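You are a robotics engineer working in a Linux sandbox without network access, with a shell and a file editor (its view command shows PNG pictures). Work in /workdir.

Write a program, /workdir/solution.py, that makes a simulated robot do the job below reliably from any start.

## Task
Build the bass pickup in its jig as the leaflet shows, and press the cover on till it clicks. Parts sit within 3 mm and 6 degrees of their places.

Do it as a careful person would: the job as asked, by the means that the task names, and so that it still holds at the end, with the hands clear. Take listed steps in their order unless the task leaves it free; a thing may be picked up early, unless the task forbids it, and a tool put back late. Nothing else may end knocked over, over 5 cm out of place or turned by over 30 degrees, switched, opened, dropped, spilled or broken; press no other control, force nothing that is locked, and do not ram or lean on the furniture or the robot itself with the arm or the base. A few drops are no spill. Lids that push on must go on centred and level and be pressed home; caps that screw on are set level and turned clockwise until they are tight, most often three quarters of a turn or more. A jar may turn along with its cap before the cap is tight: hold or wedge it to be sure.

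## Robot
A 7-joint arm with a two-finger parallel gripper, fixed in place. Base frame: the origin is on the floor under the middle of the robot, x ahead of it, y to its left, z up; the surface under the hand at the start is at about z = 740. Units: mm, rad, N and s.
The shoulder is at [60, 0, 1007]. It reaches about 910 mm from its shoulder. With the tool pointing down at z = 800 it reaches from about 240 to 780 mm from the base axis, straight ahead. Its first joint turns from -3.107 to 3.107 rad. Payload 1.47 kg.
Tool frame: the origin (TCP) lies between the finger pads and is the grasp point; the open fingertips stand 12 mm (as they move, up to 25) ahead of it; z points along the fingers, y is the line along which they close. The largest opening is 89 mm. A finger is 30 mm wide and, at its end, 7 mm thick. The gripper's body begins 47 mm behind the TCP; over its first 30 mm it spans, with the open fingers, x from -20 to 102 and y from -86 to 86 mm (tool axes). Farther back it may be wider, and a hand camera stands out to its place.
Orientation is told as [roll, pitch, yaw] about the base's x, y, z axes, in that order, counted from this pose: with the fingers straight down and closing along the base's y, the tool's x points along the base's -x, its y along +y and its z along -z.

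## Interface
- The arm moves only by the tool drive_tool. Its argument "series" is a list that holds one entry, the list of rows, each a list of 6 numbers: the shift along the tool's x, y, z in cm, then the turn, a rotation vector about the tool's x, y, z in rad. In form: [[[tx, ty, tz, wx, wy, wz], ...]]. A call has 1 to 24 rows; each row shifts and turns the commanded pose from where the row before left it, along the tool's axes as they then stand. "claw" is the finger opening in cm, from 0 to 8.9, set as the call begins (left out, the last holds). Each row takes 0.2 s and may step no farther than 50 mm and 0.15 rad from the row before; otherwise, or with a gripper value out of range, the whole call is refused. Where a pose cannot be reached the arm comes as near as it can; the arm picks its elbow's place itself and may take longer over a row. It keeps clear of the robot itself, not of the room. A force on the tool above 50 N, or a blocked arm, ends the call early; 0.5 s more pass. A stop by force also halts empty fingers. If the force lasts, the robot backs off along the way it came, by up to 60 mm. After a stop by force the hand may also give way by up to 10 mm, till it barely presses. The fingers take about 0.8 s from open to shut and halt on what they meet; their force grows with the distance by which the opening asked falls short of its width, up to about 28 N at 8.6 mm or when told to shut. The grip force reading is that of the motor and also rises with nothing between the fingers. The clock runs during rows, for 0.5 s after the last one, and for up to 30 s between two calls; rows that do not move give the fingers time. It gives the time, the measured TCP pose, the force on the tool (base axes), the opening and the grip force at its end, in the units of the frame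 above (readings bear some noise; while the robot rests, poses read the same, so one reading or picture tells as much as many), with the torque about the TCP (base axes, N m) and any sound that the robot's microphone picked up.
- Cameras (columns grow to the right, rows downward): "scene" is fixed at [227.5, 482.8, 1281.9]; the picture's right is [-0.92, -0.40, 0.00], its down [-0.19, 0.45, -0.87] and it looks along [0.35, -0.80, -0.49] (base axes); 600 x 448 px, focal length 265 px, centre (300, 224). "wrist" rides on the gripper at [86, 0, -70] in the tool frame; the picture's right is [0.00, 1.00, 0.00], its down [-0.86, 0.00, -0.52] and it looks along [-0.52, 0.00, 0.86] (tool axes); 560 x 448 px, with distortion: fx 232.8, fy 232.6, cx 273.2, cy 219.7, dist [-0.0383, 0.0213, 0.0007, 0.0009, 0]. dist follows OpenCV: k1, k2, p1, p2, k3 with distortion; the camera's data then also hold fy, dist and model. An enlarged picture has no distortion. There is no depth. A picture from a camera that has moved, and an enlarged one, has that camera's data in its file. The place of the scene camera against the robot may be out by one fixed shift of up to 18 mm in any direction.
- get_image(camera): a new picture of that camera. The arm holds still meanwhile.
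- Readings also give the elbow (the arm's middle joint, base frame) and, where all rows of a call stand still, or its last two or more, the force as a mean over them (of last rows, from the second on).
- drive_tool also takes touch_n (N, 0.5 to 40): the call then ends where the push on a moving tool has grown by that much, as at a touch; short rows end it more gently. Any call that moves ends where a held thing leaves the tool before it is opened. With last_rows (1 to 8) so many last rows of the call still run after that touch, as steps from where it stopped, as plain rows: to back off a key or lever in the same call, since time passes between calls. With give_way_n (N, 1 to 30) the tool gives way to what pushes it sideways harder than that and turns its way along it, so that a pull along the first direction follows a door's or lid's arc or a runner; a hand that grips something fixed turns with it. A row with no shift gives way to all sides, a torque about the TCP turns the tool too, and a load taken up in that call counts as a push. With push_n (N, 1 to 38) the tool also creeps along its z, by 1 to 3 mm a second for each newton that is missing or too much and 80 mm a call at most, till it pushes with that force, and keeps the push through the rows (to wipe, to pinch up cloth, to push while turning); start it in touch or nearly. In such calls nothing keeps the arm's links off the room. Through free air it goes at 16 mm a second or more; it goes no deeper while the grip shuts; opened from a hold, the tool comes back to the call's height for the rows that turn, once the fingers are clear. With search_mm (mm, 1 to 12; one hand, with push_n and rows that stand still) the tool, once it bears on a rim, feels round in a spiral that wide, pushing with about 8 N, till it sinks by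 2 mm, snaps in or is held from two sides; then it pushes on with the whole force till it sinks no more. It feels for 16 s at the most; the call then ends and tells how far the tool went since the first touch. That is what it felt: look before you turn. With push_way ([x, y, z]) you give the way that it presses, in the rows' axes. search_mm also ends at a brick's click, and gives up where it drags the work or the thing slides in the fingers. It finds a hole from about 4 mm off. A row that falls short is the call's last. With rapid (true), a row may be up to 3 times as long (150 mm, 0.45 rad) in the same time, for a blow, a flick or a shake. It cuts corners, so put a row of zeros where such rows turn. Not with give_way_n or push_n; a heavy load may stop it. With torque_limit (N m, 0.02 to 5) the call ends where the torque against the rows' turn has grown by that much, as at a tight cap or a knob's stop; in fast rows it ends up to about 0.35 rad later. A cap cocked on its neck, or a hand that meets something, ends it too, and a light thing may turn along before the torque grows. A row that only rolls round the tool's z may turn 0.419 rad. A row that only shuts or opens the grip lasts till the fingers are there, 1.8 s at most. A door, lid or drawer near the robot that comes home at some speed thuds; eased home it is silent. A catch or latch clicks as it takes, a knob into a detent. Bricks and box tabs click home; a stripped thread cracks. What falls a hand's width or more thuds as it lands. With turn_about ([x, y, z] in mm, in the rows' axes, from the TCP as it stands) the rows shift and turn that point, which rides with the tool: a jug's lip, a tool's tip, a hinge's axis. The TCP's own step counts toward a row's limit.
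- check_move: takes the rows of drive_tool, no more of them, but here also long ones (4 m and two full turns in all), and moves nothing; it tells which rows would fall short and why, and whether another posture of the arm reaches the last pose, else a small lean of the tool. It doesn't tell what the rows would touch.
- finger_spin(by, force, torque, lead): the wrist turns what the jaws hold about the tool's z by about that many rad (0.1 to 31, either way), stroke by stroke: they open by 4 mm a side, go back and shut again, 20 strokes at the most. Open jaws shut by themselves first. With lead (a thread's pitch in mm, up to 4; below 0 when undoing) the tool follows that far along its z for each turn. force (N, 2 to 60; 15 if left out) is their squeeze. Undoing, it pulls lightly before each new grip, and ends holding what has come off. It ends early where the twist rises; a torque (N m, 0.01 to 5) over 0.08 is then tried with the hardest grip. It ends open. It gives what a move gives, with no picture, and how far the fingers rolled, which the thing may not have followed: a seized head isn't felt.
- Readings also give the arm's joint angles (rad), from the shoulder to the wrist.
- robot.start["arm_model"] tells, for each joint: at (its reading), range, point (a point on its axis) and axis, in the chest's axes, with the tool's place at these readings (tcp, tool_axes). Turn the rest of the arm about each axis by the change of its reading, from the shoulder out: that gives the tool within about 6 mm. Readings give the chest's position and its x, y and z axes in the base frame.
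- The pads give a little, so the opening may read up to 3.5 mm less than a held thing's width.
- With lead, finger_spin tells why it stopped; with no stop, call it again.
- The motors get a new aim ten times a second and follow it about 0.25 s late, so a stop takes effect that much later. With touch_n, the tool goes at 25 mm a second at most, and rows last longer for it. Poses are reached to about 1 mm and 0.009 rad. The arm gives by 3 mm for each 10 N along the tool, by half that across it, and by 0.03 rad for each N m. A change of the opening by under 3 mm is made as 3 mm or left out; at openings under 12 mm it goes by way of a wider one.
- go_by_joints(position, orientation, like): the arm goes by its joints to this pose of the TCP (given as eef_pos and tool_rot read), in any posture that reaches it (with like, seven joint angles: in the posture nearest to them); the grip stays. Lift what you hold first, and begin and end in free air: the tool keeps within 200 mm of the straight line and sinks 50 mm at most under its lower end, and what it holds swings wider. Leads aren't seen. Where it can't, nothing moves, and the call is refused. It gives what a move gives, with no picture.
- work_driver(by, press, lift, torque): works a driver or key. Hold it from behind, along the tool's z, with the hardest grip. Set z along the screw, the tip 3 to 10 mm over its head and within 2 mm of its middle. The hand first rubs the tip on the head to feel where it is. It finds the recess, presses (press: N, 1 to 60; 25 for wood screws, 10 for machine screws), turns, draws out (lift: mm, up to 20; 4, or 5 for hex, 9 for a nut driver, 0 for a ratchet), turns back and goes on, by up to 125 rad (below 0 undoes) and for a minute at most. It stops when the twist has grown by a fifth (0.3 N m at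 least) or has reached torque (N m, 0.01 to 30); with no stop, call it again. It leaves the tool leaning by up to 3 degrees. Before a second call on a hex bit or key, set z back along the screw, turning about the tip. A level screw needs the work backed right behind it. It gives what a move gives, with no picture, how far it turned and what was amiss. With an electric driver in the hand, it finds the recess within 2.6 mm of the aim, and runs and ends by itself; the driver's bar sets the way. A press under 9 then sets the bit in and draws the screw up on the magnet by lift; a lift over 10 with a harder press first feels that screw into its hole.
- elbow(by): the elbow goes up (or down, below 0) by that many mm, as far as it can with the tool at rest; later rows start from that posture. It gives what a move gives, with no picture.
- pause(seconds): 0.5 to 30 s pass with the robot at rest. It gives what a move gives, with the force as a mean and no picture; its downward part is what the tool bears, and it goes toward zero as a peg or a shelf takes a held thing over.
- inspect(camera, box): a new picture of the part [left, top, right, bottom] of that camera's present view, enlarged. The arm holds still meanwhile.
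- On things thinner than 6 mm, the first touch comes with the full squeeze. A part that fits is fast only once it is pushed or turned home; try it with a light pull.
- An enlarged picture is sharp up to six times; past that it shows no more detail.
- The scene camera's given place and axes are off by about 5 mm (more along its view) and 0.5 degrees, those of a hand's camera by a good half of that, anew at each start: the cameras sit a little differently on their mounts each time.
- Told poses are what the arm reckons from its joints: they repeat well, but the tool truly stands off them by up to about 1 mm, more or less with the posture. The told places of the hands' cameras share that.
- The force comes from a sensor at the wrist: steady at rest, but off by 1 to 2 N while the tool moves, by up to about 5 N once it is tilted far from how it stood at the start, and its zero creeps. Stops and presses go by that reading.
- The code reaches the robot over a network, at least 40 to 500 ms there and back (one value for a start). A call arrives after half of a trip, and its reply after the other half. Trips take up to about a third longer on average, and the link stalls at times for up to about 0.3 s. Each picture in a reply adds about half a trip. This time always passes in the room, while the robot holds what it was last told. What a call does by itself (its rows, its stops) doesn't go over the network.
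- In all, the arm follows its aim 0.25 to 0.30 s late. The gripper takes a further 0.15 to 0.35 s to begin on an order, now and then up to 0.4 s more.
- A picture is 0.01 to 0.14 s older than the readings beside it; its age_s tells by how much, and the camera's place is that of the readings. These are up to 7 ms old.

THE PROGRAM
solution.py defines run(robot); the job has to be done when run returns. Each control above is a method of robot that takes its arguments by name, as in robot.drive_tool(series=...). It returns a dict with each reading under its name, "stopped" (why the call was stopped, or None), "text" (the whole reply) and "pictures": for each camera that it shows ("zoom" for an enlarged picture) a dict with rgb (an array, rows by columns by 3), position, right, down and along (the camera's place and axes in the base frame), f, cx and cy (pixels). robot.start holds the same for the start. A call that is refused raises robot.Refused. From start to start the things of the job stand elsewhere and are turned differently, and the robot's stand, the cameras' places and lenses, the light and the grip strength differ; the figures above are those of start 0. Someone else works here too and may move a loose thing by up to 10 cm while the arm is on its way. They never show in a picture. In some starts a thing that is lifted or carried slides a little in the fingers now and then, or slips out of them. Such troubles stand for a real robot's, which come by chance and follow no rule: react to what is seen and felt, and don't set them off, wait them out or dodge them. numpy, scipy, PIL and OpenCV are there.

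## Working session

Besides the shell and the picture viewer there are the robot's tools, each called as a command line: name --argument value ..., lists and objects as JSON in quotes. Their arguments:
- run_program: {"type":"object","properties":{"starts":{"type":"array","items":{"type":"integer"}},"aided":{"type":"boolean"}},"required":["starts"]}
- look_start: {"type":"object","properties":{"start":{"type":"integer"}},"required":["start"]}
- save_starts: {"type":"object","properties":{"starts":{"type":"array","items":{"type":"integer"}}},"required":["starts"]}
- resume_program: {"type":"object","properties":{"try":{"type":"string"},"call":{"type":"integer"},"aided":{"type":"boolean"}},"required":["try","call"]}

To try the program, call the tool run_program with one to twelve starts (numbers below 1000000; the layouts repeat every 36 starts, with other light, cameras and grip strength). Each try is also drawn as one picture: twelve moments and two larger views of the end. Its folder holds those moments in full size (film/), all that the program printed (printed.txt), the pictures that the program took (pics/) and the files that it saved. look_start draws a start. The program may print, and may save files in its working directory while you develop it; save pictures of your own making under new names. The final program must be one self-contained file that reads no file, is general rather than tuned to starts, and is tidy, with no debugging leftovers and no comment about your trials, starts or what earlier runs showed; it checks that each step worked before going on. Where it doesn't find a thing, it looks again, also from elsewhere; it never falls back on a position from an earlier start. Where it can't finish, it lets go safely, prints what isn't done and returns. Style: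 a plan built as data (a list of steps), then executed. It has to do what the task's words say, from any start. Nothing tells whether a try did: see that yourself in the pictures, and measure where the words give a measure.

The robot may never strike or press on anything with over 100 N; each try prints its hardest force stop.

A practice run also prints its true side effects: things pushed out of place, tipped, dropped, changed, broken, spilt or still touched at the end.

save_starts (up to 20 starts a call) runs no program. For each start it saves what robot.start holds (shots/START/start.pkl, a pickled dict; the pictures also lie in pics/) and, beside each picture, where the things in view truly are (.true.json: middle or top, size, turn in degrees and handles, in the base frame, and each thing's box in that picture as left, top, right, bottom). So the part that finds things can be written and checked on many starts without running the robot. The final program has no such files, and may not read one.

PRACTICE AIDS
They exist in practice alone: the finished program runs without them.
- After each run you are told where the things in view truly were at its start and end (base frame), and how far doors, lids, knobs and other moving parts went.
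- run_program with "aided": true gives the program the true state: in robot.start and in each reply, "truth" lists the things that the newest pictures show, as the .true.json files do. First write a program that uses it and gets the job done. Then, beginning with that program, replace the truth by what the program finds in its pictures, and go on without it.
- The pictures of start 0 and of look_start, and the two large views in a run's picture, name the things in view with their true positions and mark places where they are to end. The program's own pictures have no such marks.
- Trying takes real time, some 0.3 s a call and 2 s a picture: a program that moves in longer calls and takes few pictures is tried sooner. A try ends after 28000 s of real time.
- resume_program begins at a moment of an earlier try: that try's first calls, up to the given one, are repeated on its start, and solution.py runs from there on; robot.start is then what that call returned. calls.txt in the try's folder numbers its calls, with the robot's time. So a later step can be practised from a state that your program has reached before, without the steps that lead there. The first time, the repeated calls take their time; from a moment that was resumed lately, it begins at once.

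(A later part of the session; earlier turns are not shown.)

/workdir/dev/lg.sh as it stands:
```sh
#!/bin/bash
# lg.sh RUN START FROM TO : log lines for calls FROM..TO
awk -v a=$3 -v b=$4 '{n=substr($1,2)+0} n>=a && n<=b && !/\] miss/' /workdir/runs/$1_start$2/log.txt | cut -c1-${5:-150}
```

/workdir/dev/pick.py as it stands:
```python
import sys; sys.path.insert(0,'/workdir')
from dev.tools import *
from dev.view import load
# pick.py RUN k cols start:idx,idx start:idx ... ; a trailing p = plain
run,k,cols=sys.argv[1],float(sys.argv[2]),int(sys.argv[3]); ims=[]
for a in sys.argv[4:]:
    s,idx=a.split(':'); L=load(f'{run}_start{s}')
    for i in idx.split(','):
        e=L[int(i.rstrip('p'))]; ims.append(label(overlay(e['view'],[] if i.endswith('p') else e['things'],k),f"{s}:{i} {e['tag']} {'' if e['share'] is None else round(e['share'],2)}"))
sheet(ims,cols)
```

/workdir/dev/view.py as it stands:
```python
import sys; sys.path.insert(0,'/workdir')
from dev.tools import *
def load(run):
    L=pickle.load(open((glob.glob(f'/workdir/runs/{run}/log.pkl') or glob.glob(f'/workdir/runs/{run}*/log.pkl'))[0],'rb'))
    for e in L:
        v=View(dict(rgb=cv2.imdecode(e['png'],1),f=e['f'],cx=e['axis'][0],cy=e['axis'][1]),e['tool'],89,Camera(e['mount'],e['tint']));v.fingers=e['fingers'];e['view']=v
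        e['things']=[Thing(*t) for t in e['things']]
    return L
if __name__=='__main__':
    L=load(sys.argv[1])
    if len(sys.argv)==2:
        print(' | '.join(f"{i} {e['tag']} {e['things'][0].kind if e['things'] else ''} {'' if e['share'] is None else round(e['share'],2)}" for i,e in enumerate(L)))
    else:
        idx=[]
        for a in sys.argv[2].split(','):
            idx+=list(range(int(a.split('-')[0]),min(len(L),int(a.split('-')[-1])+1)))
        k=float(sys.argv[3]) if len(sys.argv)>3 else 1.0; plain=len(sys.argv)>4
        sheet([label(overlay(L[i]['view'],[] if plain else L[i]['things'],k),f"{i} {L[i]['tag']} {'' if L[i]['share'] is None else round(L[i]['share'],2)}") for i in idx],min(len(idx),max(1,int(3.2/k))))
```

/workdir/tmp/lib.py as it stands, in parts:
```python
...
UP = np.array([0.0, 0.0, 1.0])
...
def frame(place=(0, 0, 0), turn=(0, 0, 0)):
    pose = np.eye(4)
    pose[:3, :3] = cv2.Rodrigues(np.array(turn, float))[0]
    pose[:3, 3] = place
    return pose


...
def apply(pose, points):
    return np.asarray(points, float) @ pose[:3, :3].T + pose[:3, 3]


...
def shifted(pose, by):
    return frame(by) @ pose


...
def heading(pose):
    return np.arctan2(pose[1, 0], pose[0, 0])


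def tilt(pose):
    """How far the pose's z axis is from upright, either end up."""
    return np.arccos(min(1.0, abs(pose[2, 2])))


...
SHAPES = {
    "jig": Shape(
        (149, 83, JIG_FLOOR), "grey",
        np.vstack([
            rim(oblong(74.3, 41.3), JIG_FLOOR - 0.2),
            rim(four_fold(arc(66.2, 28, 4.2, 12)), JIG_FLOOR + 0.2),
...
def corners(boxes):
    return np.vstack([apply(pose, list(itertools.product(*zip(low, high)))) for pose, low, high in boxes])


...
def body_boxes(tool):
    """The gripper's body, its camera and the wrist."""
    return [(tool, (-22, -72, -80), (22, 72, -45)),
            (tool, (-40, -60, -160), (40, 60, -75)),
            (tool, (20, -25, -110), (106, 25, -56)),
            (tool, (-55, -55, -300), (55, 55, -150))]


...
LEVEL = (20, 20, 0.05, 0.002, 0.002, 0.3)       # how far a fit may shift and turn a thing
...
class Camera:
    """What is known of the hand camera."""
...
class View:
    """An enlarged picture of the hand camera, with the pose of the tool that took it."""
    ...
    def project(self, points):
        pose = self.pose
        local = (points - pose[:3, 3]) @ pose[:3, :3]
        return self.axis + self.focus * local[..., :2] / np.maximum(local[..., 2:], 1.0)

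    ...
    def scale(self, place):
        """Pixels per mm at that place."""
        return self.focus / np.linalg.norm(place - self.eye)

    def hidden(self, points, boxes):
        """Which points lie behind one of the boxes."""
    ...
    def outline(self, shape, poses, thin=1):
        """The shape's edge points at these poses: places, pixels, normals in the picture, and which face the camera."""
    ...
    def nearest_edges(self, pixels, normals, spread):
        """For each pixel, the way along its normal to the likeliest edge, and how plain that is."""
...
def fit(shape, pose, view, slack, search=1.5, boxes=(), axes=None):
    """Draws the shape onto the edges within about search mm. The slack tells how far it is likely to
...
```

```bash
cd /workdir && grep -n "TROUBLE\|survey\|EVENT" runs/016_start48/log.txt | cut -c1-230 | head -50; echo; dev/lg.sh 016 48 250 335 170 | grep '^\['
```

```text
4:[52 p22] survey jig(548,0,0) stand(383,70,0) cover(693,158,0) plate(408,-143,0) rest(482,-160,0) coil(668,46,0) coil(621,-102,0) magnet(716,-181,0) pole(473,25,0) pole(491,130,0) pole(556,109,0) pole(568,-140,0) pole(618,145,0) 
50:[157 p44] EVENT None stopped in row 6: the held thing left the tool; the commanded pose is now the measured one [563.7, -58.5, 841.2]
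59:[158 p44] TROUBLE pole 4 into the far coil the pole is not in the fingers
63:[203 p65] survey jig(548,0,0) stand(384,70,0) cover(693,159,0) rest(482,-160,0) pole(618,145,0) pole(717,231,0) pole(565,213,0) pole(546,-121,89) pole(446,99,27)
112:[262 p77] TROUBLE pole 3 into the near coil the arm does not get there
118:[317 p103] survey jig(548,0,0) stand(383,71,0) cover(693,158,0) rest(482,-160,0) pole(620,-180,89)
121:[321 p104] TROUBLE pole 3 into the near coil the fingers do not get down beside the pole
147:[345 p113] TROUBLE pole 3 into the near coil the arm does not get there
173:[366 p122] TROUBLE pole 3 into the near coil the arm does not get there
199:[387 p131] TROUBLE pole 3 into the near coil the arm does not get there
225:[408 p140] TROUBLE pole 3 into the near coil the arm does not get there

[250 p75] grip 22.8 [-1.1 -0.4  1. ]
[253 p76] hover pole 0.97 slid [-0.2  0.1  0.2] [3.5 3.2 0. ]
[255 p76] park pole [ 616.5 -190.8  744.7] yaw 162.2 tilt 90.0 [ 0.4 -0.7  0.4] [-1.  -0.4  0.7]
[259 p77] look pole [ 616.6 -191.2  744.7] yaw 162.0 tilt 90.0 0.9 moved [ 0.1 -0.3 -0. ]
[262 p77] TROUBLE pole 3 into the near coil the arm does not get there
[266 p78] placed pole 0.37 [-1.  -0.9 -0. ] [1.  0.9 0. ]
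[303 p96] examine pole [ 616.9 -190.7  744.6] yaw 86.9 tilt 89.0 0.81 [ 616.7 -190.8  744.6] yaw 86.4 tilt 89.0 0.87
[307 p98] examine pole [ 467.1 -129.5  754.1] yaw 0.1 tilt 87.4 0.54 [ 476.7 -118.1  754.5] yaw -88.7 tilt 86.5 0.45
[311 p100] examine pole [689.7 178.4 763.7] yaw 179.4 tilt 88.0 0.5 [704.4 163.  753. ] yaw 95.7 tilt 31.2 0.59
[317 p103] examine pole [386.9   9.8 753. ] yaw 2.9 tilt 2.8 0.79 [385.5   8.2 747.1] yaw 74.3 tilt 24.2 0.57
[317 p103] survey jig(548,0,0) stand(383,71,0) cover(693,158,0) rest(482,-160,0) pole(620,-180,89)
[319 p104] look pole [ 617.5 -189.6  744.6] yaw 86.9 tilt 89.0 0.85 moved [0.8 1.2 0. ]
[321 p104] down cost 3.3 lean 59 twist 4.7 open 20 [ 0.5 -1.2 22.2] [-2.  -0.8  3.3]
[321 p104] TROUBLE pole 3 into the near coil the fingers do not get down beside the pole
[326 p105] placed pole 0.38 [-1.  -0.9 -0.4] [1.  0.9 0.4]
```

```bash
cd /workdir && grep "miss" runs/016_start48/log.txt | cut -c1-130 | awk '{n=substr($1,2)+0} n>=250 && n<=335'; grep "miss" runs/016_start67/log.txt | cut -c1-130 | awk '{n=substr($1,2)+0} n>=480 && n<=535';  dev/lg.sh 016 67 475 535 200 | grep '^\['
```

```text
[260 p77] miss [-1.8 -0.9 -1.7] [-0.  0. -0.] [-0.897, 0.977, 0.335, 1.375, 0.689, 1.325, 0.869] time: 593.4
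[261 p77] miss [-2.2 -1.7 -2. ] [ 0.  0. -0.] [-0.901, 0.976, 0.337, 1.381, 0.696, 1.319, 0.866] time: 594.4
[262 p77] miss [-1.6 -1.3 -1.7] [ 0.  0. -0.] [-0.897, 0.976, 0.333, 1.377, 0.693, 1.321, 0.871] time: 595.5
[485 p161] miss [-1.7 -0.9 -1. ] [-0.  0. -0.] [-0.552, 0.56, 0.244, 2.075, 0.806, 1.236, 0.545] time: 1165.6
[486 p161] miss [-1.7 -1.2 -1.1] [ 0.  0. -0.] [-0.552, 0.56, 0.244, 2.075, 0.81, 1.234, 0.545] time: 1166.7
[487 p161] miss [-1.8 -1.3 -1.2] [ 0.  0. -0.] [-0.552, 0.562, 0.244, 2.075, 0.81, 1.236, 0.545] time: 1167.8
[477 p160] hover pole 0.86 slid [ 0.3 -0.   0.4] [ 0.9  6.8 -0. ]
[479 p160] park pole [481.6  48.8 744.7] yaw -171.9 tilt 90.0 [-0.2  0.3  1.3] [-0.8  0.3  0.4]
[484 p161] look pole [481.5  47.2 744.8] yaw 103.6 tilt 90.0 0.85 moved [-0.1 -1.6  0. ]
[487 p161] TROUBLE pole 4 into the near coil the arm does not get there
[491 p162] placed pole 0.41 [-1.  -0.9 -0.3] [1.  0.9 0.3]
[527 p180] examine pole [478.5  70.4 745.1] yaw 124.6 tilt 88.9 0.66 [478.3  70.4 745.1] yaw 124.2 tilt 88.9 0.62
[527 p180] survey jig(647,50,0) stand(608,235,0) cover(756,246,0) rest(583,-110,0) pole(480,59,89)
[529 p181] look pole [478.1  71.4 744.6] yaw 10.7 tilt 90.0 0.85 moved [-0.4  1.  -0.5]
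[530 p181] EVENT None stopped in row 3: the force on the tool passed its limit at 50 N (the readings are from af [477.2, 77.1, 790.1]
[530 p181] TROUBLE pole 4 into the near coil the arm was stopped: stopped in row 3: the force on the tool passed its limit at 50 N (the readings are from after the stop); the commanded pose is now the
[535 p182] placed pole 0.41 [-1.  -0.9 -0.1] [1.  0.9 0.1]
```

```bash
cd /workdir && python - <<'EOF'
import sys; sys.path.insert(0,'/workdir')
from dev.view import *
for s,i in ((48,77),(48,104),(67,161),(67,181)):
    L=pickle.load(open(f'runs/016_start{s}/log.pkl','rb'))
    T=L[i]['tool']; print(s,i,T[:3,3],'x',T[:3,0],'z',T[:3,2], 'lowest body', corners(body_boxes(T))[:,2].min())
EOF
python dev/pick.py 016 0.8 4 48:77,104 67:161,181
```

```text
48 77 [ 614.   -197.6   810.36] x [-0.15 -0.47 -0.87] z [ 0.26  0.83 -0.5 ] lowest body 746.112035105646
48 104 [ 626.2  -161.3   810.76] x [ 0.16  0.49 -0.86] z [-0.26 -0.82 -0.51] lowest body 748.5476491618251
67 161 [482.3   41.2  810.46] x [ 0.07 -0.5  -0.86] z [-0.12  0.86 -0.5 ] lowest body 746.8831467160998
67 181 [477.4   78.   810.46] x [-0.07  0.51 -0.86] z [ 0.12 -0.85 -0.51] lowest body 748.2606275812136
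```

View /workdir/tmp/a.png

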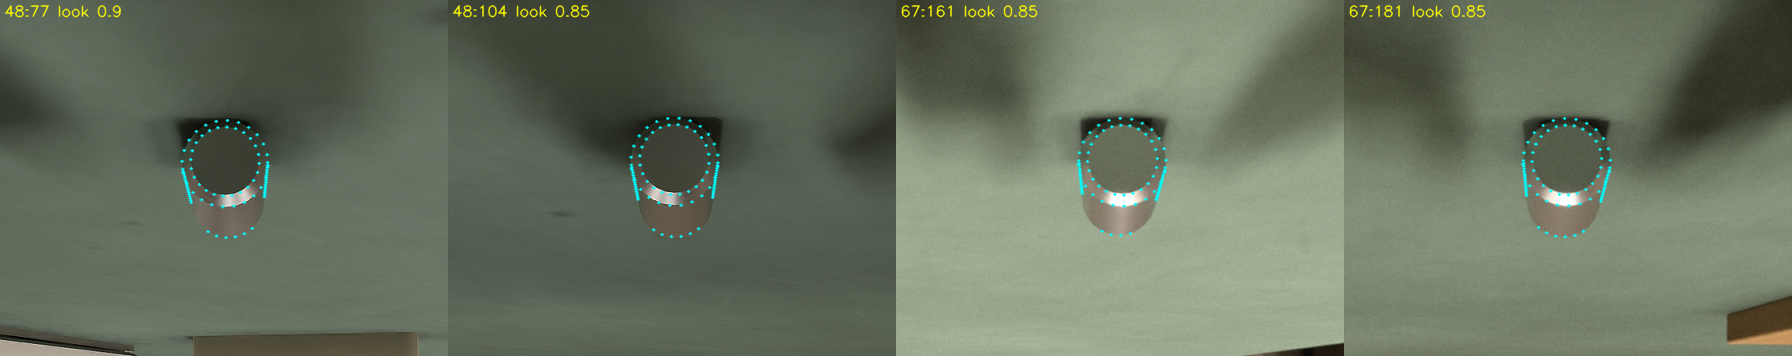

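```bash
cd /workdir && for s in 36 46 60 48 55 65 67 69 71; do echo $s $(tail -1 runs/016_start$s/log.txt) $(tail -1 runs/016_start$s/calls.txt); done; grep '^\[' runs/016_start55/log.txt | grep -v miss | cut -c1-170 | head -40
```

```text
36 [269 p68] cpu 234 269 692.8 s drive_tool
46 [333 p93] cpu 316 333 932.3 s drive_tool
60 [290 p81] cpu 97 290 575.7 s drive_tool
48 [409 p140] cpu 334 409 973.7 s drive_tool
55 [463 p204] cpu 1596 463 2113.4 s drive_tool
65 [304 p85] cpu 144 304 705.2 s drive_tool
67 [653 p235] cpu 621 653 1676.7 s drive_tool
69 [215 p82] cpu 47 215 463.4 s drive_tool
71 [202 p84] cpu 197 202 541.6 s drive_tool
[46 p20] calibration [ 0.8  2.1  5.7  0.8  0.8 -1.2  1.9  0.1 -1.6] [0.6 0.5 0.5 0.6 0.5]
[48 p20] rise -1.6413601349978535
[53 p22] examine pole [ 553.6 -130.3  744.8] yaw -10.8 tilt 88.2 0.95 [ 550.5 -131.1  739.9] yaw 168.0 tilt 83.4 0.88
[57 p24] examine pole [851.5 208.1 731. ] yaw 18.4 tilt 52.2 0.63 [860.  209.5 729.2] yaw -113.3 tilt 73.1 0.19
[61 p26] examine pole [ 589.6 -142.   763. ] yaw 169.1 tilt 88.2 0.65 [ 601.8 -130.   768.9] yaw -26.7 tilt 87.8 0.44
[67 p29] examine pole [ 680.8 -160.6  759.4] yaw 13.2 tilt 89.1 0.41 [ 693.5 -154.1  745.5] yaw 20.5 tilt 16.4 0.61
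[71 p31] examine pole [ 516.  -248.5  762.1] yaw -1.0 tilt 82.6 0.52 [ 530.2 -249.   760. ] yaw 91.2 tilt 88.8 0.44
[75 p33] examine pole [356.8 -29.  758.1] yaw -96.0 tilt 15.9 0.71 [355.5 -28.7 765.9] yaw 73.7 tilt 36.3 0.63
[79 p35] examine pole [ 467.5 -143.8  758. ] yaw 171.7 tilt 44.5 0.6 [ 477.  -128.4  767.3] yaw -151.5 tilt 71.7 0.53
[83 p37] examine pole [ 563.  -125.9  765.6] yaw 88.8 tilt 87.5 0.59 [ 559.4 -121.2  762.6] yaw 161.8 tilt 83.7 0.51
[87 p39] examine pole [577.9  78.  750.1] yaw 2.3 tilt 1.0 0.84 [580.   82.8 751.5] yaw 51.5 tilt 17.7 0.6
[87 p39] survey jig(598,-50,0) stand(557,136,0) cover(365,2,0) plate(435,-153,0) rest(532,-210,0) coil(587,-280,0) coil(695,-163,0) magnet(611,-137,0) pole(426,150,0) pol
[90 p40] look plate [ 433.7 -153.1  739.3] yaw 31.1 tilt 0.3 0.92 moved [-1.2 -0.3 -0.7]
[92 p40] down cost 0.1 lean 0 twist 0.9 open 61 [ 0.1 -0.  -1.9] [-0.1 -0.2  0.6]
[93 p40] grip 54.0 [-0.4 -0.   3.3]
[96 p41] hover plate 0.84 slid [-0.   0.2  1.5] [-2.4  1.2 -1. ]
[98 p41] touch [ 0.2 -0.4  2. ] fall 0.0 [-0.2  0.   0.6]
[99 p41] search [-1.  -0.5 -1.5] [1.9 0.8 7.4]
[103 p42] placed plate 0.77 [-0.9  1.1 -0.9] [1.  1.3 1.3]
[105 p43] look magnet [ 610.1 -137.5  735.5] yaw 169.2 tilt 1.9 0.89 moved [-0.6 -0.4 -4.5]
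[107 p43] down cost 5.8 lean 3 twist 3.2 open 17 [-0.3 -0.1  0.7] [ 0.4 -0.5  1.2]
[108 p43] grip 12.0 [0.1 0.  0.4]
[111 p44] hover magnet 0.7 slid [-0.7  0.2 -0.2] [ 2.1  3.2 -5.6]
[113 p44] park magnet [ 400. -160.  740.] yaw 64.8 tilt 0.0 [-0.3  0.6 -2.7] [-0.2 -0.2  0. ]
[117 p45] look magnet [ 398.7 -161.6  738. ] yaw 65.6 tilt 1.0 0.87 moved [-1.3 -1.6 -2. ]
[119 p45] down cost 0.0 lean 1 twist 1.6 open 22 [-0.  -0.3 -0. ] [-0.3 -0.4  0.5]
[120 p45] grip 12.0 [-0.3 -0.2  0.7]
[123 p46] hover magnet 0.7 slid [-0.   0.1  0. ] [-1.8 -0.5  4.7]
[125 p46] touch [ 0.1 -0.  -1. ] fall 0.0 [-0.2 -0.2 -0.1]
[129 p47] placed magnet 0.62 [-1.   1.2  1.8] [1.2 1.4 3.4]
[131 p47] press 6 -3.16 [-0.1  0.   0.5] False
[134 p48] placed magnet 0.77 [-1.1 -0.1  7.9] [1.2 0.6 8.2]
[134 p48] TROUBLE magnet into the plate's recess the magnet is not in its seat
[138 p49] placed magnet 0.63 [-1.1  1.2  1.3] [1.3 1.6 2.7]
[140 p49] press 6 -2.66 [0.  0.1 0.2] False
[143 p50] placed magnet 0.71 [-0.5 -0.2  7.3] [0.6 0.7 7.7]
[180 p68] examine pole [ 552.5 -130.8  744.7] yaw -8.4 tilt 88.7 0.86 [ 554.1 -128.8  744.7] yaw -7.8 tilt 88.7 0.68
[184 p70] examine pole [635.9  55.  740. ] yaw 2.5 tilt 0.7 0.83 [636.5  56.8 740. ] yaw 8.6 tilt 0.7 0.77
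[188 p72] examine pole [676.5   7.9 740.1] yaw -3.1 tilt 1.4 0.86 [676.7   9.7 738.3] yaw -21.9 tilt 0.3 0.86
[192 p74] examine pole [717.1 100.1 740. ] yaw 2.6 tilt 0.7 0.84 [717.8 102.1 740. ] yaw 4.0 tilt 0.7 0.82
```

```bash
cd /workdir && grep '^\[' runs/016_start65/log.txt | grep -v miss | cut -c1-150 | awk 'NR<=42 || NR>=95'
```

```text
[45 p20] calibration [ 1.8  3.   3.   1.1 -0.5 -0.3  0.   0.9 -1.6] [0.2 0.3 0.3 0.3 0.7]
[47 p20] rise -0.041360134997830755
[52 p22] examine pole [689.3 186.5 748.8] yaw 0.9 tilt 2.3 0.8 [688.8 187.3 748.3] yaw -37.1 tilt 0.2 0.88
[52 p22] survey jig(647,-50,0) stand(608,134,0) cover(777,36,0) plate(453,-80,0) rest(582,-210,0) coil(567,-320,0) coil(782,-237,0) magnet(708,174,0) 
[54 p23] look plate [453.1 -79.4 740. ] yaw 120.0 tilt 0.1 0.92 moved [0.2 0.3 0. ]
[56 p23] down cost 0.1 lean 0 twist 2.3 open 61 [ 0.2  0.5 -1. ] [-0.6  0.2  0.5]
[57 p23] grip 53.9 [-1.   0.5  3.4]
[60 p24] hover plate 0.84 slid [-0.3  0.   1.1] [-1.2 -0.1  5.3]
[62 p24] touch [0.2 0.6 0.8] fall 0.0 [-0.4  0.7  0.3]
[66 p25] placed plate 0.87 [-0.1 -0.3  0.1] [0.1 0.3 0.2]
[68 p26] look magnet [706.2 175.4 737.4] yaw 140.5 tilt 1.5 0.88 moved [-1.5  1.4 -2.6]
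[70 p27] look pole [688.6 187.6 748.3] yaw -39.6 tilt 0.2 0.86 moved [-0.2  0.3 -0. ]
[72 p27] down cost 0.0 lean 0 twist 1.6 open 20 [-0.4 -0.3 -1. ] [-0.2  0.3  0. ]
[73 p27] grip 9.6 [-0.1  0.3  0.1]
[76 p28] hover pole 0.69 slid [0.1 0.2 0.2] [1.8 7.6 0.2]
[78 p28] park pole [ 460. -120.  740.] yaw 73.3 tilt 0.0 [-0.7 -0.1  0.2] [0.  0.2 0.3]
[82 p29] look magnet [706.  175.6 737.4] yaw 140.1 tilt 1.5 0.82 moved [-0.2  0.1  0. ]
[84 p29] down cost 0.1 lean 1 twist 2.2 open 22 [ 0.3 -0.   0.9] [-0.1  0.1  0.5]
[85 p29] grip 11.9 [-0.2  0.1  0.2]
[88 p30] hover magnet 0.76 slid [-0.5 -0.1 -0.3] [ 2.5 -5.   6.1]
[90 p30] touch [ 0.1 -0.2 -0.9] fall 0.0 [-0.6  0.4  2.1]
[94 p31] placed magnet 0.96 [-1.2  0.6 -1. ] [1.3 0.8 1.3]
[96 p32] look coil [ 568.  -319.6  740. ] yaw 64.7 tilt 0.0 0.89 moved [ 0.7 -0.  -0. ]
[98 p32] down cost 0.0 lean 0 twist 1.7 open 32 [ 0.3 -0.4 -1.1] [ 0.   0.5 -0.1]
[99 p32] grip 22.0 [0.  0.4 0.1]
[102 p33] hover coil 0.91 slid [0.1 0.1 0. ] [ 0.6 -0.9  7.8]
[104 p33] touch [0.7 0.1 1.8] fall 0.0 [0.  0.4 0.2]
[105 p33] search [1.2 0.2 0.8] [-3.6  0.6  7.2]
[109 p34] placed coil 0.88 [ 0.2 -0.9  1. ] [0.4 1.3 2.3]
[112 p34] press 6 1.04 [-2.4  0.7  5.3] False
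[115 p35] placed coil 0.88 [ 0.1 -1.1  1.1] [0.3 1.3 2.3]
[115 p35] TROUBLE far coil onto its pins the coil is not in its seat
[117 p36] placed coil 0.87 [ 0.3 -1.1  0.4] [0.4 1.3 1.2]
[119 p37] placed coil 0.29 [ 0.7  0.7 11.7] [ 0.8  0.9 12.1]
[151 p53] survey jig(647,-50,0) stand(608,135,0) cover(777,36,0) rest(582,-210,0) coil(782,-237,0) pole(460,-120,0) pole(542,-24,0) pole(686,74,0) pol
[153 p54] look coil [ 782.2 -236.6  740. ] yaw 125.3 tilt 0.0 0.88 moved [-0.1  0.2  0. ]
[155 p54] down cost 1.5 lean 16 twist 2.5 open 32 [ 0.6 -0.2 -1.2] [ 0.2 -0.4 -0.5]
[156 p54] grip 22.0 [ 0.1 -0.4 -0.5]
[159 p55] hover coil 0.89 slid [-0.1  0.   0.2] [ 0.  -2.  12.8]
[161 p55] touch [0.6 0.  8.7] fall 7.9 [ 0.3 -0.2 -0.5]
[165 p56] placed coil 0.86 [0.2 0.2 0.7] [0.2 1.  2.2]
[167 p57] look pole [ 459.7 -119.7  740. ] yaw -19.2 tilt 0.0 0.89 moved [-0.1  0.4  0. ]
[289 p84] hover cover 0.91 slid [-0.4  0.1  0.4] [ 4.4 -2.8 -0.2]
[291 p84] touch [ 0.5 -0.6  1.1] fall 0.0 [-0.2  0.2  0.2]
[295 p85] placed cover 0.97 [-0.3 -0.5  1.4] [0.4 0.7 1.4]
[298 p85] press 20 0.58 [-5.   1.4 17.1] False
[299 p85] EVENT None stopped in row 4: the held thing left the tool; the commanded pose is now the measured one [647.0, -50.8, 820.1]
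[302 p85] EVENT snap None [650.7, -50.0, 805.5]
[302 p85] press 32 -0.72 [-8.7  2.5 24.7] True
[303 p85] EVENT pop stopped in row 2: the held thing left the tool; the commanded pose is now the measured one [648.9, -50.5, 807.0]
[304 p85] cpu 144
```

```bash
cd /workdir && python dev/pick.py 016 1.1 3 65:26p,29,30p 55:45p,46,47p
```

```text
(no output)
```

View /workdir/tmp/a.png

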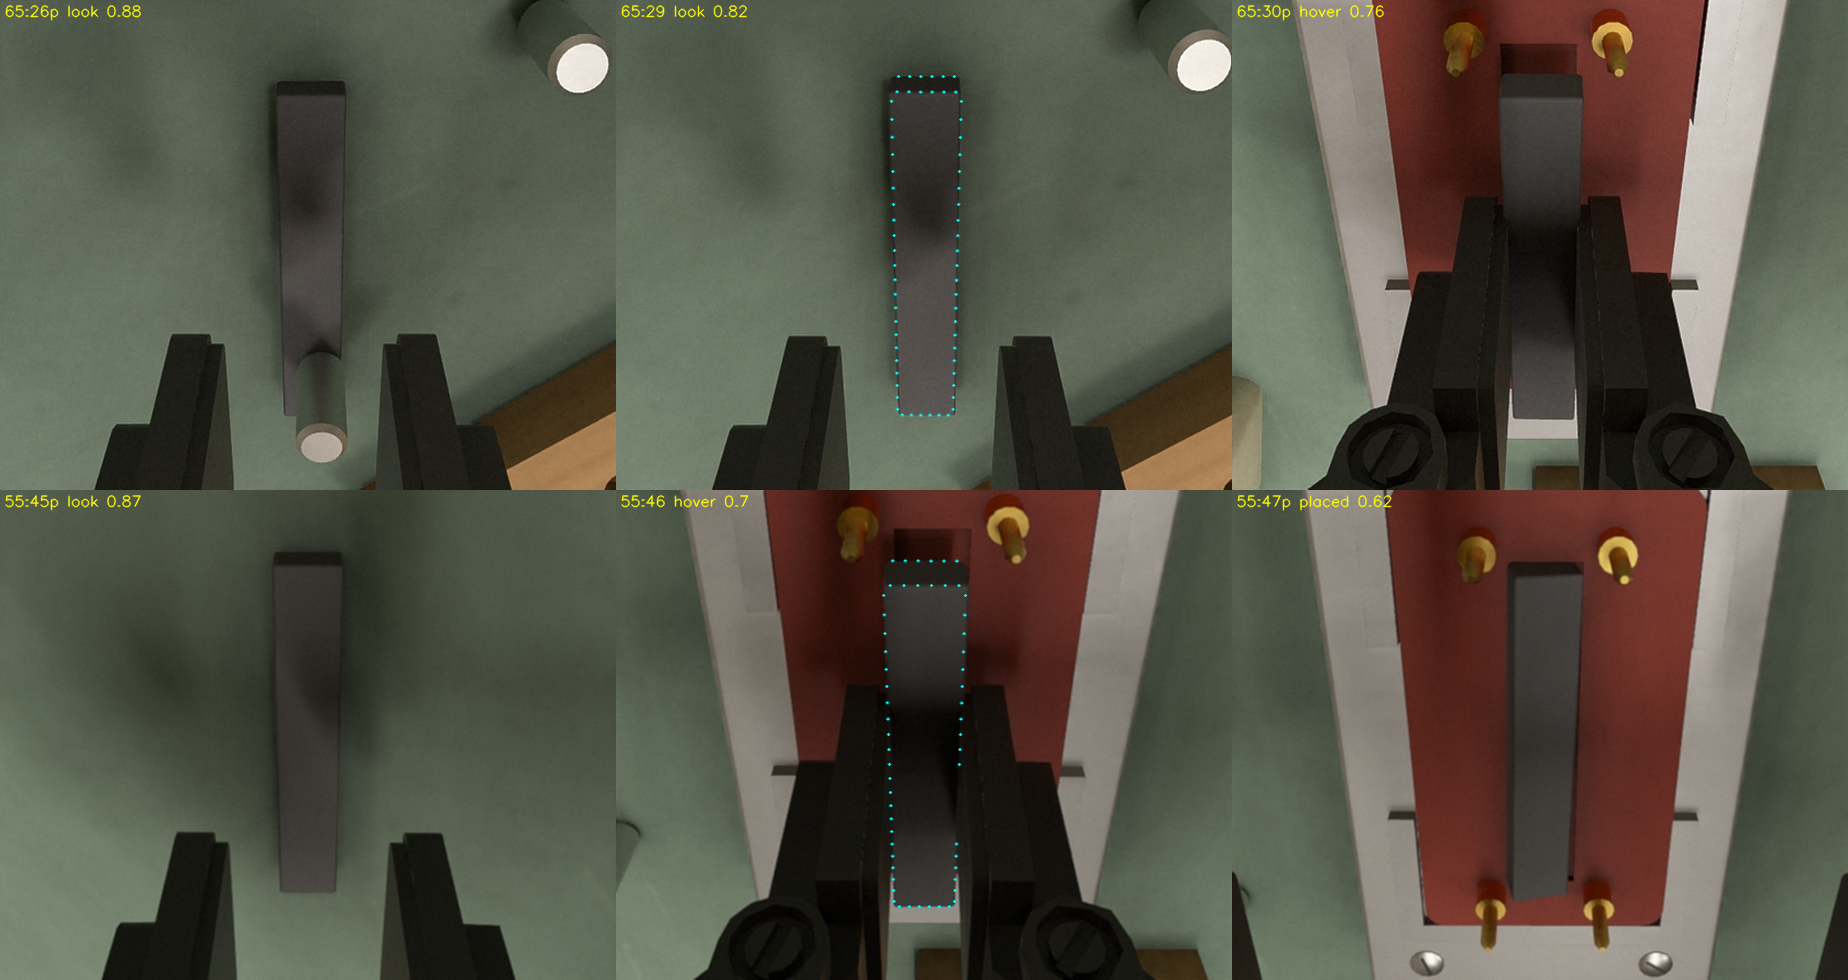

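```bash
cd /workdir && python - <<'EOF'
import json,glob
f=glob.glob('shots/0/pics/*scene*.true.json')[0]
for t in json.load(open(f)):
    print({k:t[k] for k in t if k!='box'})
EOF
cat > dev/dims.py <<'EOF'
import sys; sys.path.insert(0,'/workdir')
from dev.view import *
kind=sys.argv[1]
E=[]
for d in sorted(glob.glob('runs/01[56]_start*')):
    L=pickle.load(open(d+'/log.pkl','rb'))
    for e in L:
        if e['tag']=='look' and e['things'][0][0]==kind and tilt(e['things'][0][1])<0.06 and abs(e['things'][0][1][2,3]-740)<5:
            v=View(dict(rgb=cv2.imdecode(e['png'],1),f=e['f'],cx=e['axis'][0],cy=e['axis'][1]),e['tool'],89,Camera(e['mount'],e['tint']));v.fingers=e['fingers']
            E.append((d[5:],v,e['things'][0][1]))
print(len(E))
sh=SHAPES[kind]
# residuals of each edge group at a level fit on the bench
import collections
R=collections.defaultdict(list)
for name,v,T in E:
    ray=apply(T,sh.middle)-v.eye; T=shifted(T,-(T[2,3]-740)*ray/ray[2]); T=frame(T[:3,3],heading(T)*UP)
    T,s=fit(sh,T,v,LEVEL,1.5)
    P,u,n,shown=(a[0] for a in v.outline(sh,T[None])); shown&=~v.hidden(P,v.fingers)
    sc=v.scale(T[:3,3]); w,p=v.nearest_edges(u,n,1.0*sc)
    out=np.sign(((v.project(P+0.1*sh.edges[:,6:9]@T[:3,:3].T)-u)*n).sum(1))
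    gain=np.abs(((v.project(P+0.1*sh.edges[:,6:9]@T[:3,:3].T)-u)*n).sum(1))*10
    row={}
    for key,m in (('endtop',(abs(sh.edges[:,6])>.99)&(sh.edges[:,2]>1)),('endbot',(abs(sh.edges[:,6])>.99)&(sh.edges[:,2]<1)),('sidetop',(abs(sh.edges[:,7])>.99)&(sh.edges[:,2]>1)),('sidebot',(abs(sh.edges[:,7])>.99)&(sh.edges[:,2]<1))):
        for sg in (1,-1):
            mm=m&shown&(p>.2)&(np.sign(((P-T[:3,3])@v.tool[:3,0 if key[0]=='e' else 1]))==sg)
            if mm.sum()>1: row[key+'+-'[sg<0]]=round(float(np.median((w*out/gain)[mm])),2)
    print(name,round(s,2),row)
EOF
python dev/dims.py magnet
```

```text
15
015_start45 0.84 {'endtop+': -0.86, 'endtop-': -0.32, 'endbot+': -0.03, 'sidetop+': -0.05, 'sidetop-': -0.03}
016_start36 0.87 {'endtop+': 0.03, 'endtop-': -0.07, 'endbot+': -0.09, 'sidetop+': -0.32, 'sidetop-': 0.02}
016_start36 0.87 {'endtop+': 0.06, 'endtop-': -0.0, 'endbot+': -0.12, 'sidetop+': 0.01, 'sidetop-': 0.02}
016_start46 0.79 {'endtop+': 0.03, 'endtop-': -0.07, 'endbot+': -0.11, 'sidetop+': 0.09, 'sidetop-': 0.07}
016_start48 0.83 {'endtop+': 0.21, 'endtop-': 0.03, 'endbot+': -0.02, 'sidetop+': -0.1, 'sidetop-': -0.05}
016_start55 0.66 {'endtop+': 0.03, 'endtop-': 0.02, 'endbot+': -0.17, 'sidetop+': -0.28, 'sidetop-': -0.14}
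016_start55 0.74 {'endtop+': 0.07, 'endtop-': -0.59, 'endbot+': -0.09, 'sidetop+': -0.16, 'sidetop-': -0.02}
016_start57 0.78 {'endtop+': -0.04, 'endtop-': -0.09, 'endbot+': -0.27, 'sidetop+': -0.0, 'sidetop-': -0.06}
016_start60 0.84 {'endtop+': 0.01, 'endtop-': -0.17, 'endbot+': -0.14, 'sidetop+': 0.01, 'sidetop-': -0.01}
016_start62 0.89 {'endtop+': 0.02, 'endtop-': -0.18, 'endbot+': -0.09, 'sidetop+': -0.02, 'sidetop-': -0.13}
016_start65 0.66 {'endtop+': 0.16, 'endtop-': 1.47, 'endbot+': -0.09, 'sidetop+': 0.02, 'sidetop-': -0.09}
016_start65 0.8 {'endtop+': 0.05, 'endtop-': -0.46, 'endbot+': -0.17, 'sidetop+': 0.01, 'sidetop-': -0.17}
016_start67 0.74 {'endtop+': 0.01, 'endtop-': -0.09, 'endbot+': -0.12, 'sidetop+': 0.09, 'sidetop-': 0.09}
016_start67 0.73 {'endtop+': -0.02, 'endtop-': -0.06, 'endbot+': 0.49, 'sidetop+': 0.17, 'sidetop-': 0.05}
016_start69 0.92 {'endtop+': -0.02, 'endtop-': -0.03, 'endbot+': 0.74, 'sidetop+': -0.02, 'sidetop-': -0.01}Traceback (most recent call last):
  File "<stdin>", line 4, in <module>
TypeError: string indices must be integers, not 'str'
```

```bash
cd /workdir && grep '^\[' runs/016_start71/log.txt | grep -v "miss\|examine" | cut -c1-200 | head -20; python dev/view.py 016_start71 | tr '|' '\n' | grep -n "look" | head
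```

```text
[46 p20] calibration [ 2.6  2.8 -1.1 -0.9 -0.1 -0.5  2.8  0.3 -1.5] [0.4 0.2 0.1 0.7 0.7]
[48 p20] rise -0.041360134997830755
[49 p20] survey jig(648,49,0) stand(608,234,0) cover(738,-69,0) plate(628,-160,14) coil(437,-27,0) coil(822,-166,0) magnet(706,220,8) pole(377,111,0) pole(522,-162,0) pole(684,174,0) pole(594,6,0) pol
[51 p21] look plate [ 627.  -159.5  749.2] yaw 78.3 tilt 14.5 0.85 moved [-0.3  0.5  0. ]
[53 p21] down cost 0.0 lean 14 twist 1.6 open 61 [ 0.2 -1.3  0.5] [-0.2  0.1  0.4]
[54 p21] grip 0.0 [ 0.4 -0.1  3. ]
[54 p21] TROUBLE plate into the jig the plate is not in the fingers
[58 p22] placed plate 0.31 [-1.  -0.   0.3] [1.1 0.2 0.6]
[109 p47] survey jig(648,49,0) stand(608,234,0) cover(738,-69,0) plate(629,-161,13) coil(437,-27,0) coil(823,-167,0) magnet(706,221,0) pole(377,111,0) pole(712,270,0) pole(684,174,0) pole(541,298,0) p
[111 p48] look plate [ 627.4 -158.8  748.3] yaw 77.4 tilt 13.6 0.87 moved [-1.3  1.7 -0. ]
[113 p48] down cost 0.8 lean 14 twist 4.8 open 59 [-0.1  0.2  0. ] [-0.2  0.4 -0.1]
[114 p48] grip 0.0 [-0.1  0.1  3.1]
[114 p48] TROUBLE plate into the jig the plate is not in the fingers
[119 p49] placed plate 0.34 [ 0.1  0.1 -0.2] [0.3 0.3 0.8]
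[138 p57] TROUBLE plate into the jig the arm does not get there
[140 p58] placed plate 0.32 [0.8 0.1 3.5] [0.9 0.3 3.8]
[159 p66] TROUBLE plate into the jig the arm does not get there
[161 p67] placed plate 0.3 [1.2 0.3 1.7] [1.3 0.4 1.8]
[180 p75] TROUBLE plate into the jig the arm does not get there
[182 p76] placed plate 0.32 [1.1 0.3 1.7] [1.2 0.4 1.8]
22: 21 look plate 0.85 
41: 40 second look pole 0.51 
43: 42 second look pole 0.7 
45: 44 second look pole 0.74 
48: 47 second look pole 0.7 
49: 48 look plate 0.87 
```

```bash
cd /workdir && python - <<'EOF'
import json,glob
f=glob.glob('shots/35/pics/*scene*.true.json')[0]
d=json.load(open(f))
for k in d:
    v=d[k]
    if isinstance(v,list):
        for t in v:
            if 'pole piece'!=t['name'][-10:]: print({k:t[k] for k in t if k!='box'})
    else: print(k, str(v)[:100])
EOF
```

```text
time_s 0.0
{'name': 'pickup base plate', 'centre': [630.0, -159.0, 759.0], 'size': [100.0, 54.0, 22.0], 'yaw': -102.0, 'tilt': 15, 'foot_top_z': [740.0, 779.0]}
{'name': 'ceramic bar magnet', 'centre': [706.0, 222.0, 744.0], 'size': [72.0, 12.0, 8.0], 'yaw': -164.0, 'tilt': 0, 'foot_top_z': [740.0, 748.0]}
{'name': 'wound bass coil', 'centre': [823.0, -166.0, 746.0], 'size': [90.0, 22.0, 13.0], 'yaw': 13.0, 'tilt': 0, 'foot_top_z': [740.0, 753.0]}
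{'name': 'wound bass coil', 'centre': [436.0, -26.0, 746.0], 'size': [90.0, 22.0, 13.0], 'yaw': 168.0, 'tilt': 0, 'foot_top_z': [740.0, 753.0]}
{'name': 'bass pickup cover', 'centre': [738.0, -67.0, 751.0], 'size': [98.0, 52.0, 22.0], 'yaw': -149.0, 'tilt': 0, 'foot_top_z': [740.0, 762.0]}
{'name': 'plate rest', 'centre': [608.0, -158.0, 745.0], 'size': [80.0, 28.0, 10.0], 'yaw': -113.0, 'tilt': 0, 'foot_top_z': [740.0, 750.0]}
```

```bash
cd /workdir && python dev/pick.py 016 1.4 2 71:21p,21,48p,48; grep "the plate\|base plate" runs/016_start71/printed.txt | head -3
```

```text
plate into the jig: the plate is not in the fingers
plate into the jig: the plate is not in the fingers
Not done: plate into the jig; magnet into the plate's recess; far coil onto its pins; near coil onto its pins; pole 1 into the far coil; pole 2 into the far coil; pole 3 into the far coil; pole 4 into the far coil; pole 1 into the near coil; pole 2 into the near coil; pole 3 into the near coil; pole 4 into the near coil; cover over the coils; press the cover till it clicks
```

View /workdir/tmp/a.png

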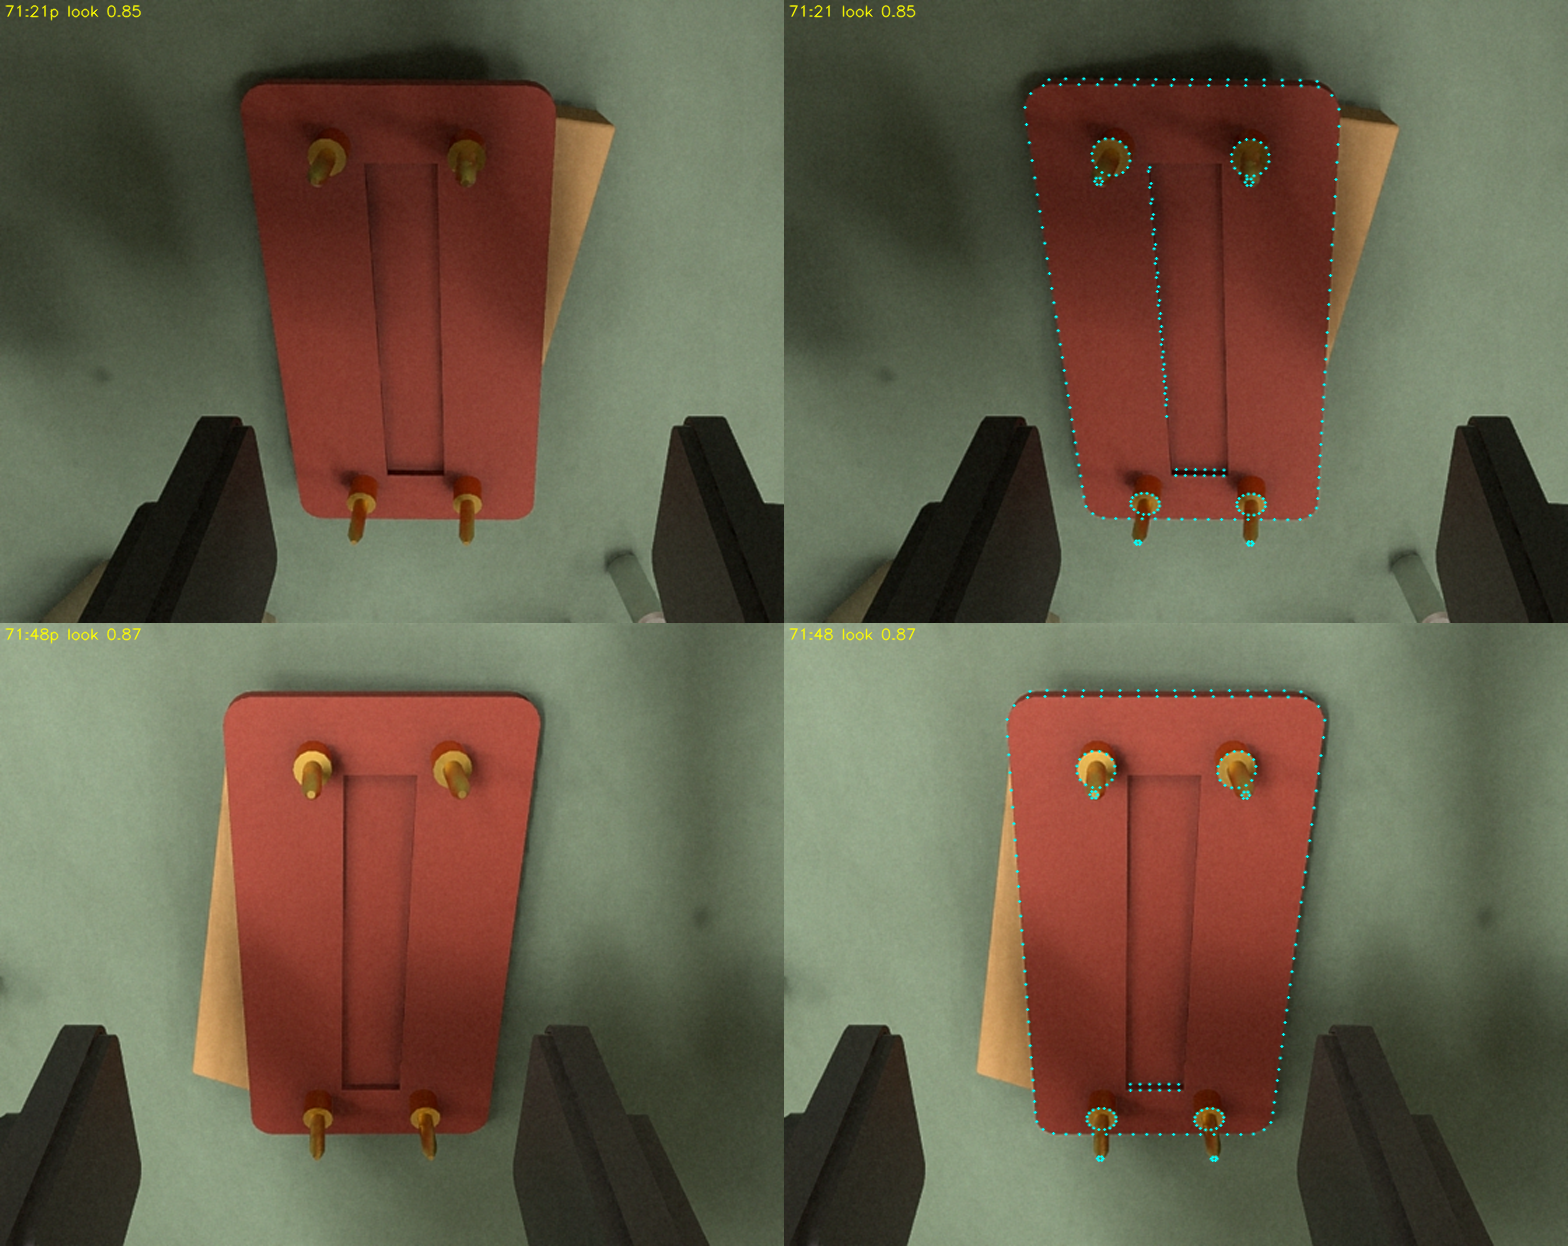

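```bash
cd /workdir && grep '^\[' runs/016_start57/log.txt | grep  "examine\|survey\|TROUBLE" | cut -c1-260 | head -26; echo; grep '^\[' runs/016_start67/log.txt | grep  "EVENT\|TROUBLE" | cut -c1-170 | sed 's/; the commanded pose is now the measured one//' | head -20
```

```text
[52 p22] examine pole [344.  120.9 744.8] yaw 5.7 tilt 89.3 0.84 [344.6 120.6 744.8] yaw 6.4 tilt 89.3 0.6
[56 p24] examine pole [387.2 110.7 761.1] yaw 114.1 tilt 50.8 0.63 [389.6 123.2 765.8] yaw -56.6 tilt 59.2 0.47
[64 p28] examine pole [ 466.  -130.4  756. ] yaw 161.4 tilt 89.7 0.46 [ 503.3 -120.8  769. ] yaw 169.2 tilt 64.9 0.53
[68 p30] examine pole [621.2 215.6 759. ] yaw -46.2 tilt 14.9 0.63 [620.4 217.6 765. ] yaw 65.7 tilt 37.0 0.62
[72 p32] examine pole [347.6 -10.7 742.3] yaw -58.4 tilt 28.5 0.45 [344.5 -16.7 742.8] yaw 15.3 tilt 35.6 0.28
[76 p34] examine pole [511.7 -52.  760.6] yaw 91.3 tilt 88.0 0.55 [513.1 -60.5 761.5] yaw 22.0 tilt 26.5 0.43
[80 p36] examine pole [529.6 134.8 752. ] yaw -98.4 tilt 15.8 0.81 [529.2 131.2 752.8] yaw 65.3 tilt 21.8 0.6
[80 p36] survey jig(547,1,0) stand(507,185,0) cover(620,248,0) plate(382,-42,0) rest(482,-160,0) coil(686,-134,0) coil(589,-206,0) magnet(386,111,0) pole(445,307,0) pole(584,155,0) pole(612,159,0) pole(632,-68,0) pole(708,-26,0) pole(727,-105,0) pole(624,-96,0
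[273 p88] examine pole [344.2 120.8 744.8] yaw -153.7 tilt 90.0 0.81 [344.3 120.5 744.8] yaw -153.7 tilt 90.0 0.59
[279 p91] examine pole [639.1 231.5 758.5] yaw -56.2 tilt 26.2 0.62 [637.6 224.9 751.3] yaw 40.3 tilt 29.4 0.54
[285 p94] examine pole [529.4 129.5 753.1] yaw 0.7 tilt 1.7 0.74 [531.5 138.7 751.2] yaw 73.4 tilt 3.4 0.43
[285 p94] survey jig(547,1,0) stand(506,185,0) cover(620,249,0) rest(482,-159,0)
[285 p94] TROUBLE pole 4 into the near coil no pole is to be seen
[306 p103] TROUBLE pole 4 into the near coil the arm does not get there
[327 p112] TROUBLE pole 4 into the near coil the arm does not get there
[348 p121] TROUBLE pole 4 into the near coil the arm does not get there
[369 p130] TROUBLE pole 4 into the near coil the arm does not get there
[390 p139] TROUBLE pole 4 into the near coil the arm does not get there

[50 p21] TROUBLE plate into the jig the plate is not where it was
[105 p42] EVENT None stopped in row 2: the held thing left the tool [565.7, -238.9, 772.8]
[105 p42] TROUBLE magnet into the plate's recess the magnet is not in the fingers
[157 p62] EVENT None stopped in row 2: it sank and bears again, or is held from two sides; the commanded pose i [646.4, 50.0, 785.4]
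[171 p65] TROUBLE far coil onto its pins the fingers do not get down beside the coil
[230 p88] TROUBLE near coil onto its pins the coil is not in the fingers
[384 p129] EVENT None stopped in row 9: the held thing left the tool [661.5, 208.0, 839.9]
[385 p129] TROUBLE pole 1 into the near coil the pole is not in the fingers
[487 p161] TROUBLE pole 4 into the near coil the arm does not get there
[530 p181] EVENT None stopped in row 3: the force on the tool passed its limit at 50 N (the readings are from af [477.2, 77.1, 790.1]
[530 p181] TROUBLE pole 4 into the near coil the arm was stopped: stopped in row 3: the force on the tool passed its limit at 50 N (the readings are from after the stop);
[554 p190] TROUBLE pole 4 into the near coil the arm does not get there
[610 p217] TROUBLE pole 4 into the near coil no pole is to be seen
[631 p226] TROUBLE pole 4 into the near coil the arm does not get there
[652 p235] TROUBLE pole 4 into the near coil the arm does not get there
```

```bash
cd /workdir && python dev/pick.py 016 0.8 4 57:21p,22,22p,35 55:21p,22p 67:179p,180p; dev/lg.sh 016 67 160 172 | grep '^\['; dev/lg.sh 016 67 222 232 | grep '^\['
```

```text
[161 p63] placed magnet 0.8 [-1.4  0.   4.6] [1.5 0.1 5.3]
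[164 p63] press 6 -1.16 [-1.6  0.4  5.2] False
[167 p64] placed magnet 0.94 [ 0.3  0.1 -0.4] [0.3 0.4 0.6]
[169 p65] look coil [ 648.1 -183.5  740. ] yaw 175.7 tilt 0.0 0.84 moved [0.5 1.  0. ]
[171 p65] down cost 0.2 lean 0 twist 3.4 open 32 [-0.2  0.1  1.9] [ 0.2  0.1 -0.1]
[171 p65] TROUBLE far coil onto its pins the fingers do not get down beside the coil
[225 p87] placed coil 0.84 [-0.7  0.   0.4] [0.7 0.1 0.7]
[227 p88] look coil [842.6 -18.9 740. ] yaw 100.1 tilt 0.0 0.78 moved [-0.1  0.4 -0. ]
[229 p88] down cost 6.1 lean 16 twist 1.8 open 32 [-0.3 -0.7  0.2] [ 0.3  1.  -0.2]
[230 p88] grip 0.0 [0.1 0.8 2.8]
[230 p88] TROUBLE near coil onto its pins the coil is not in the fingers
```

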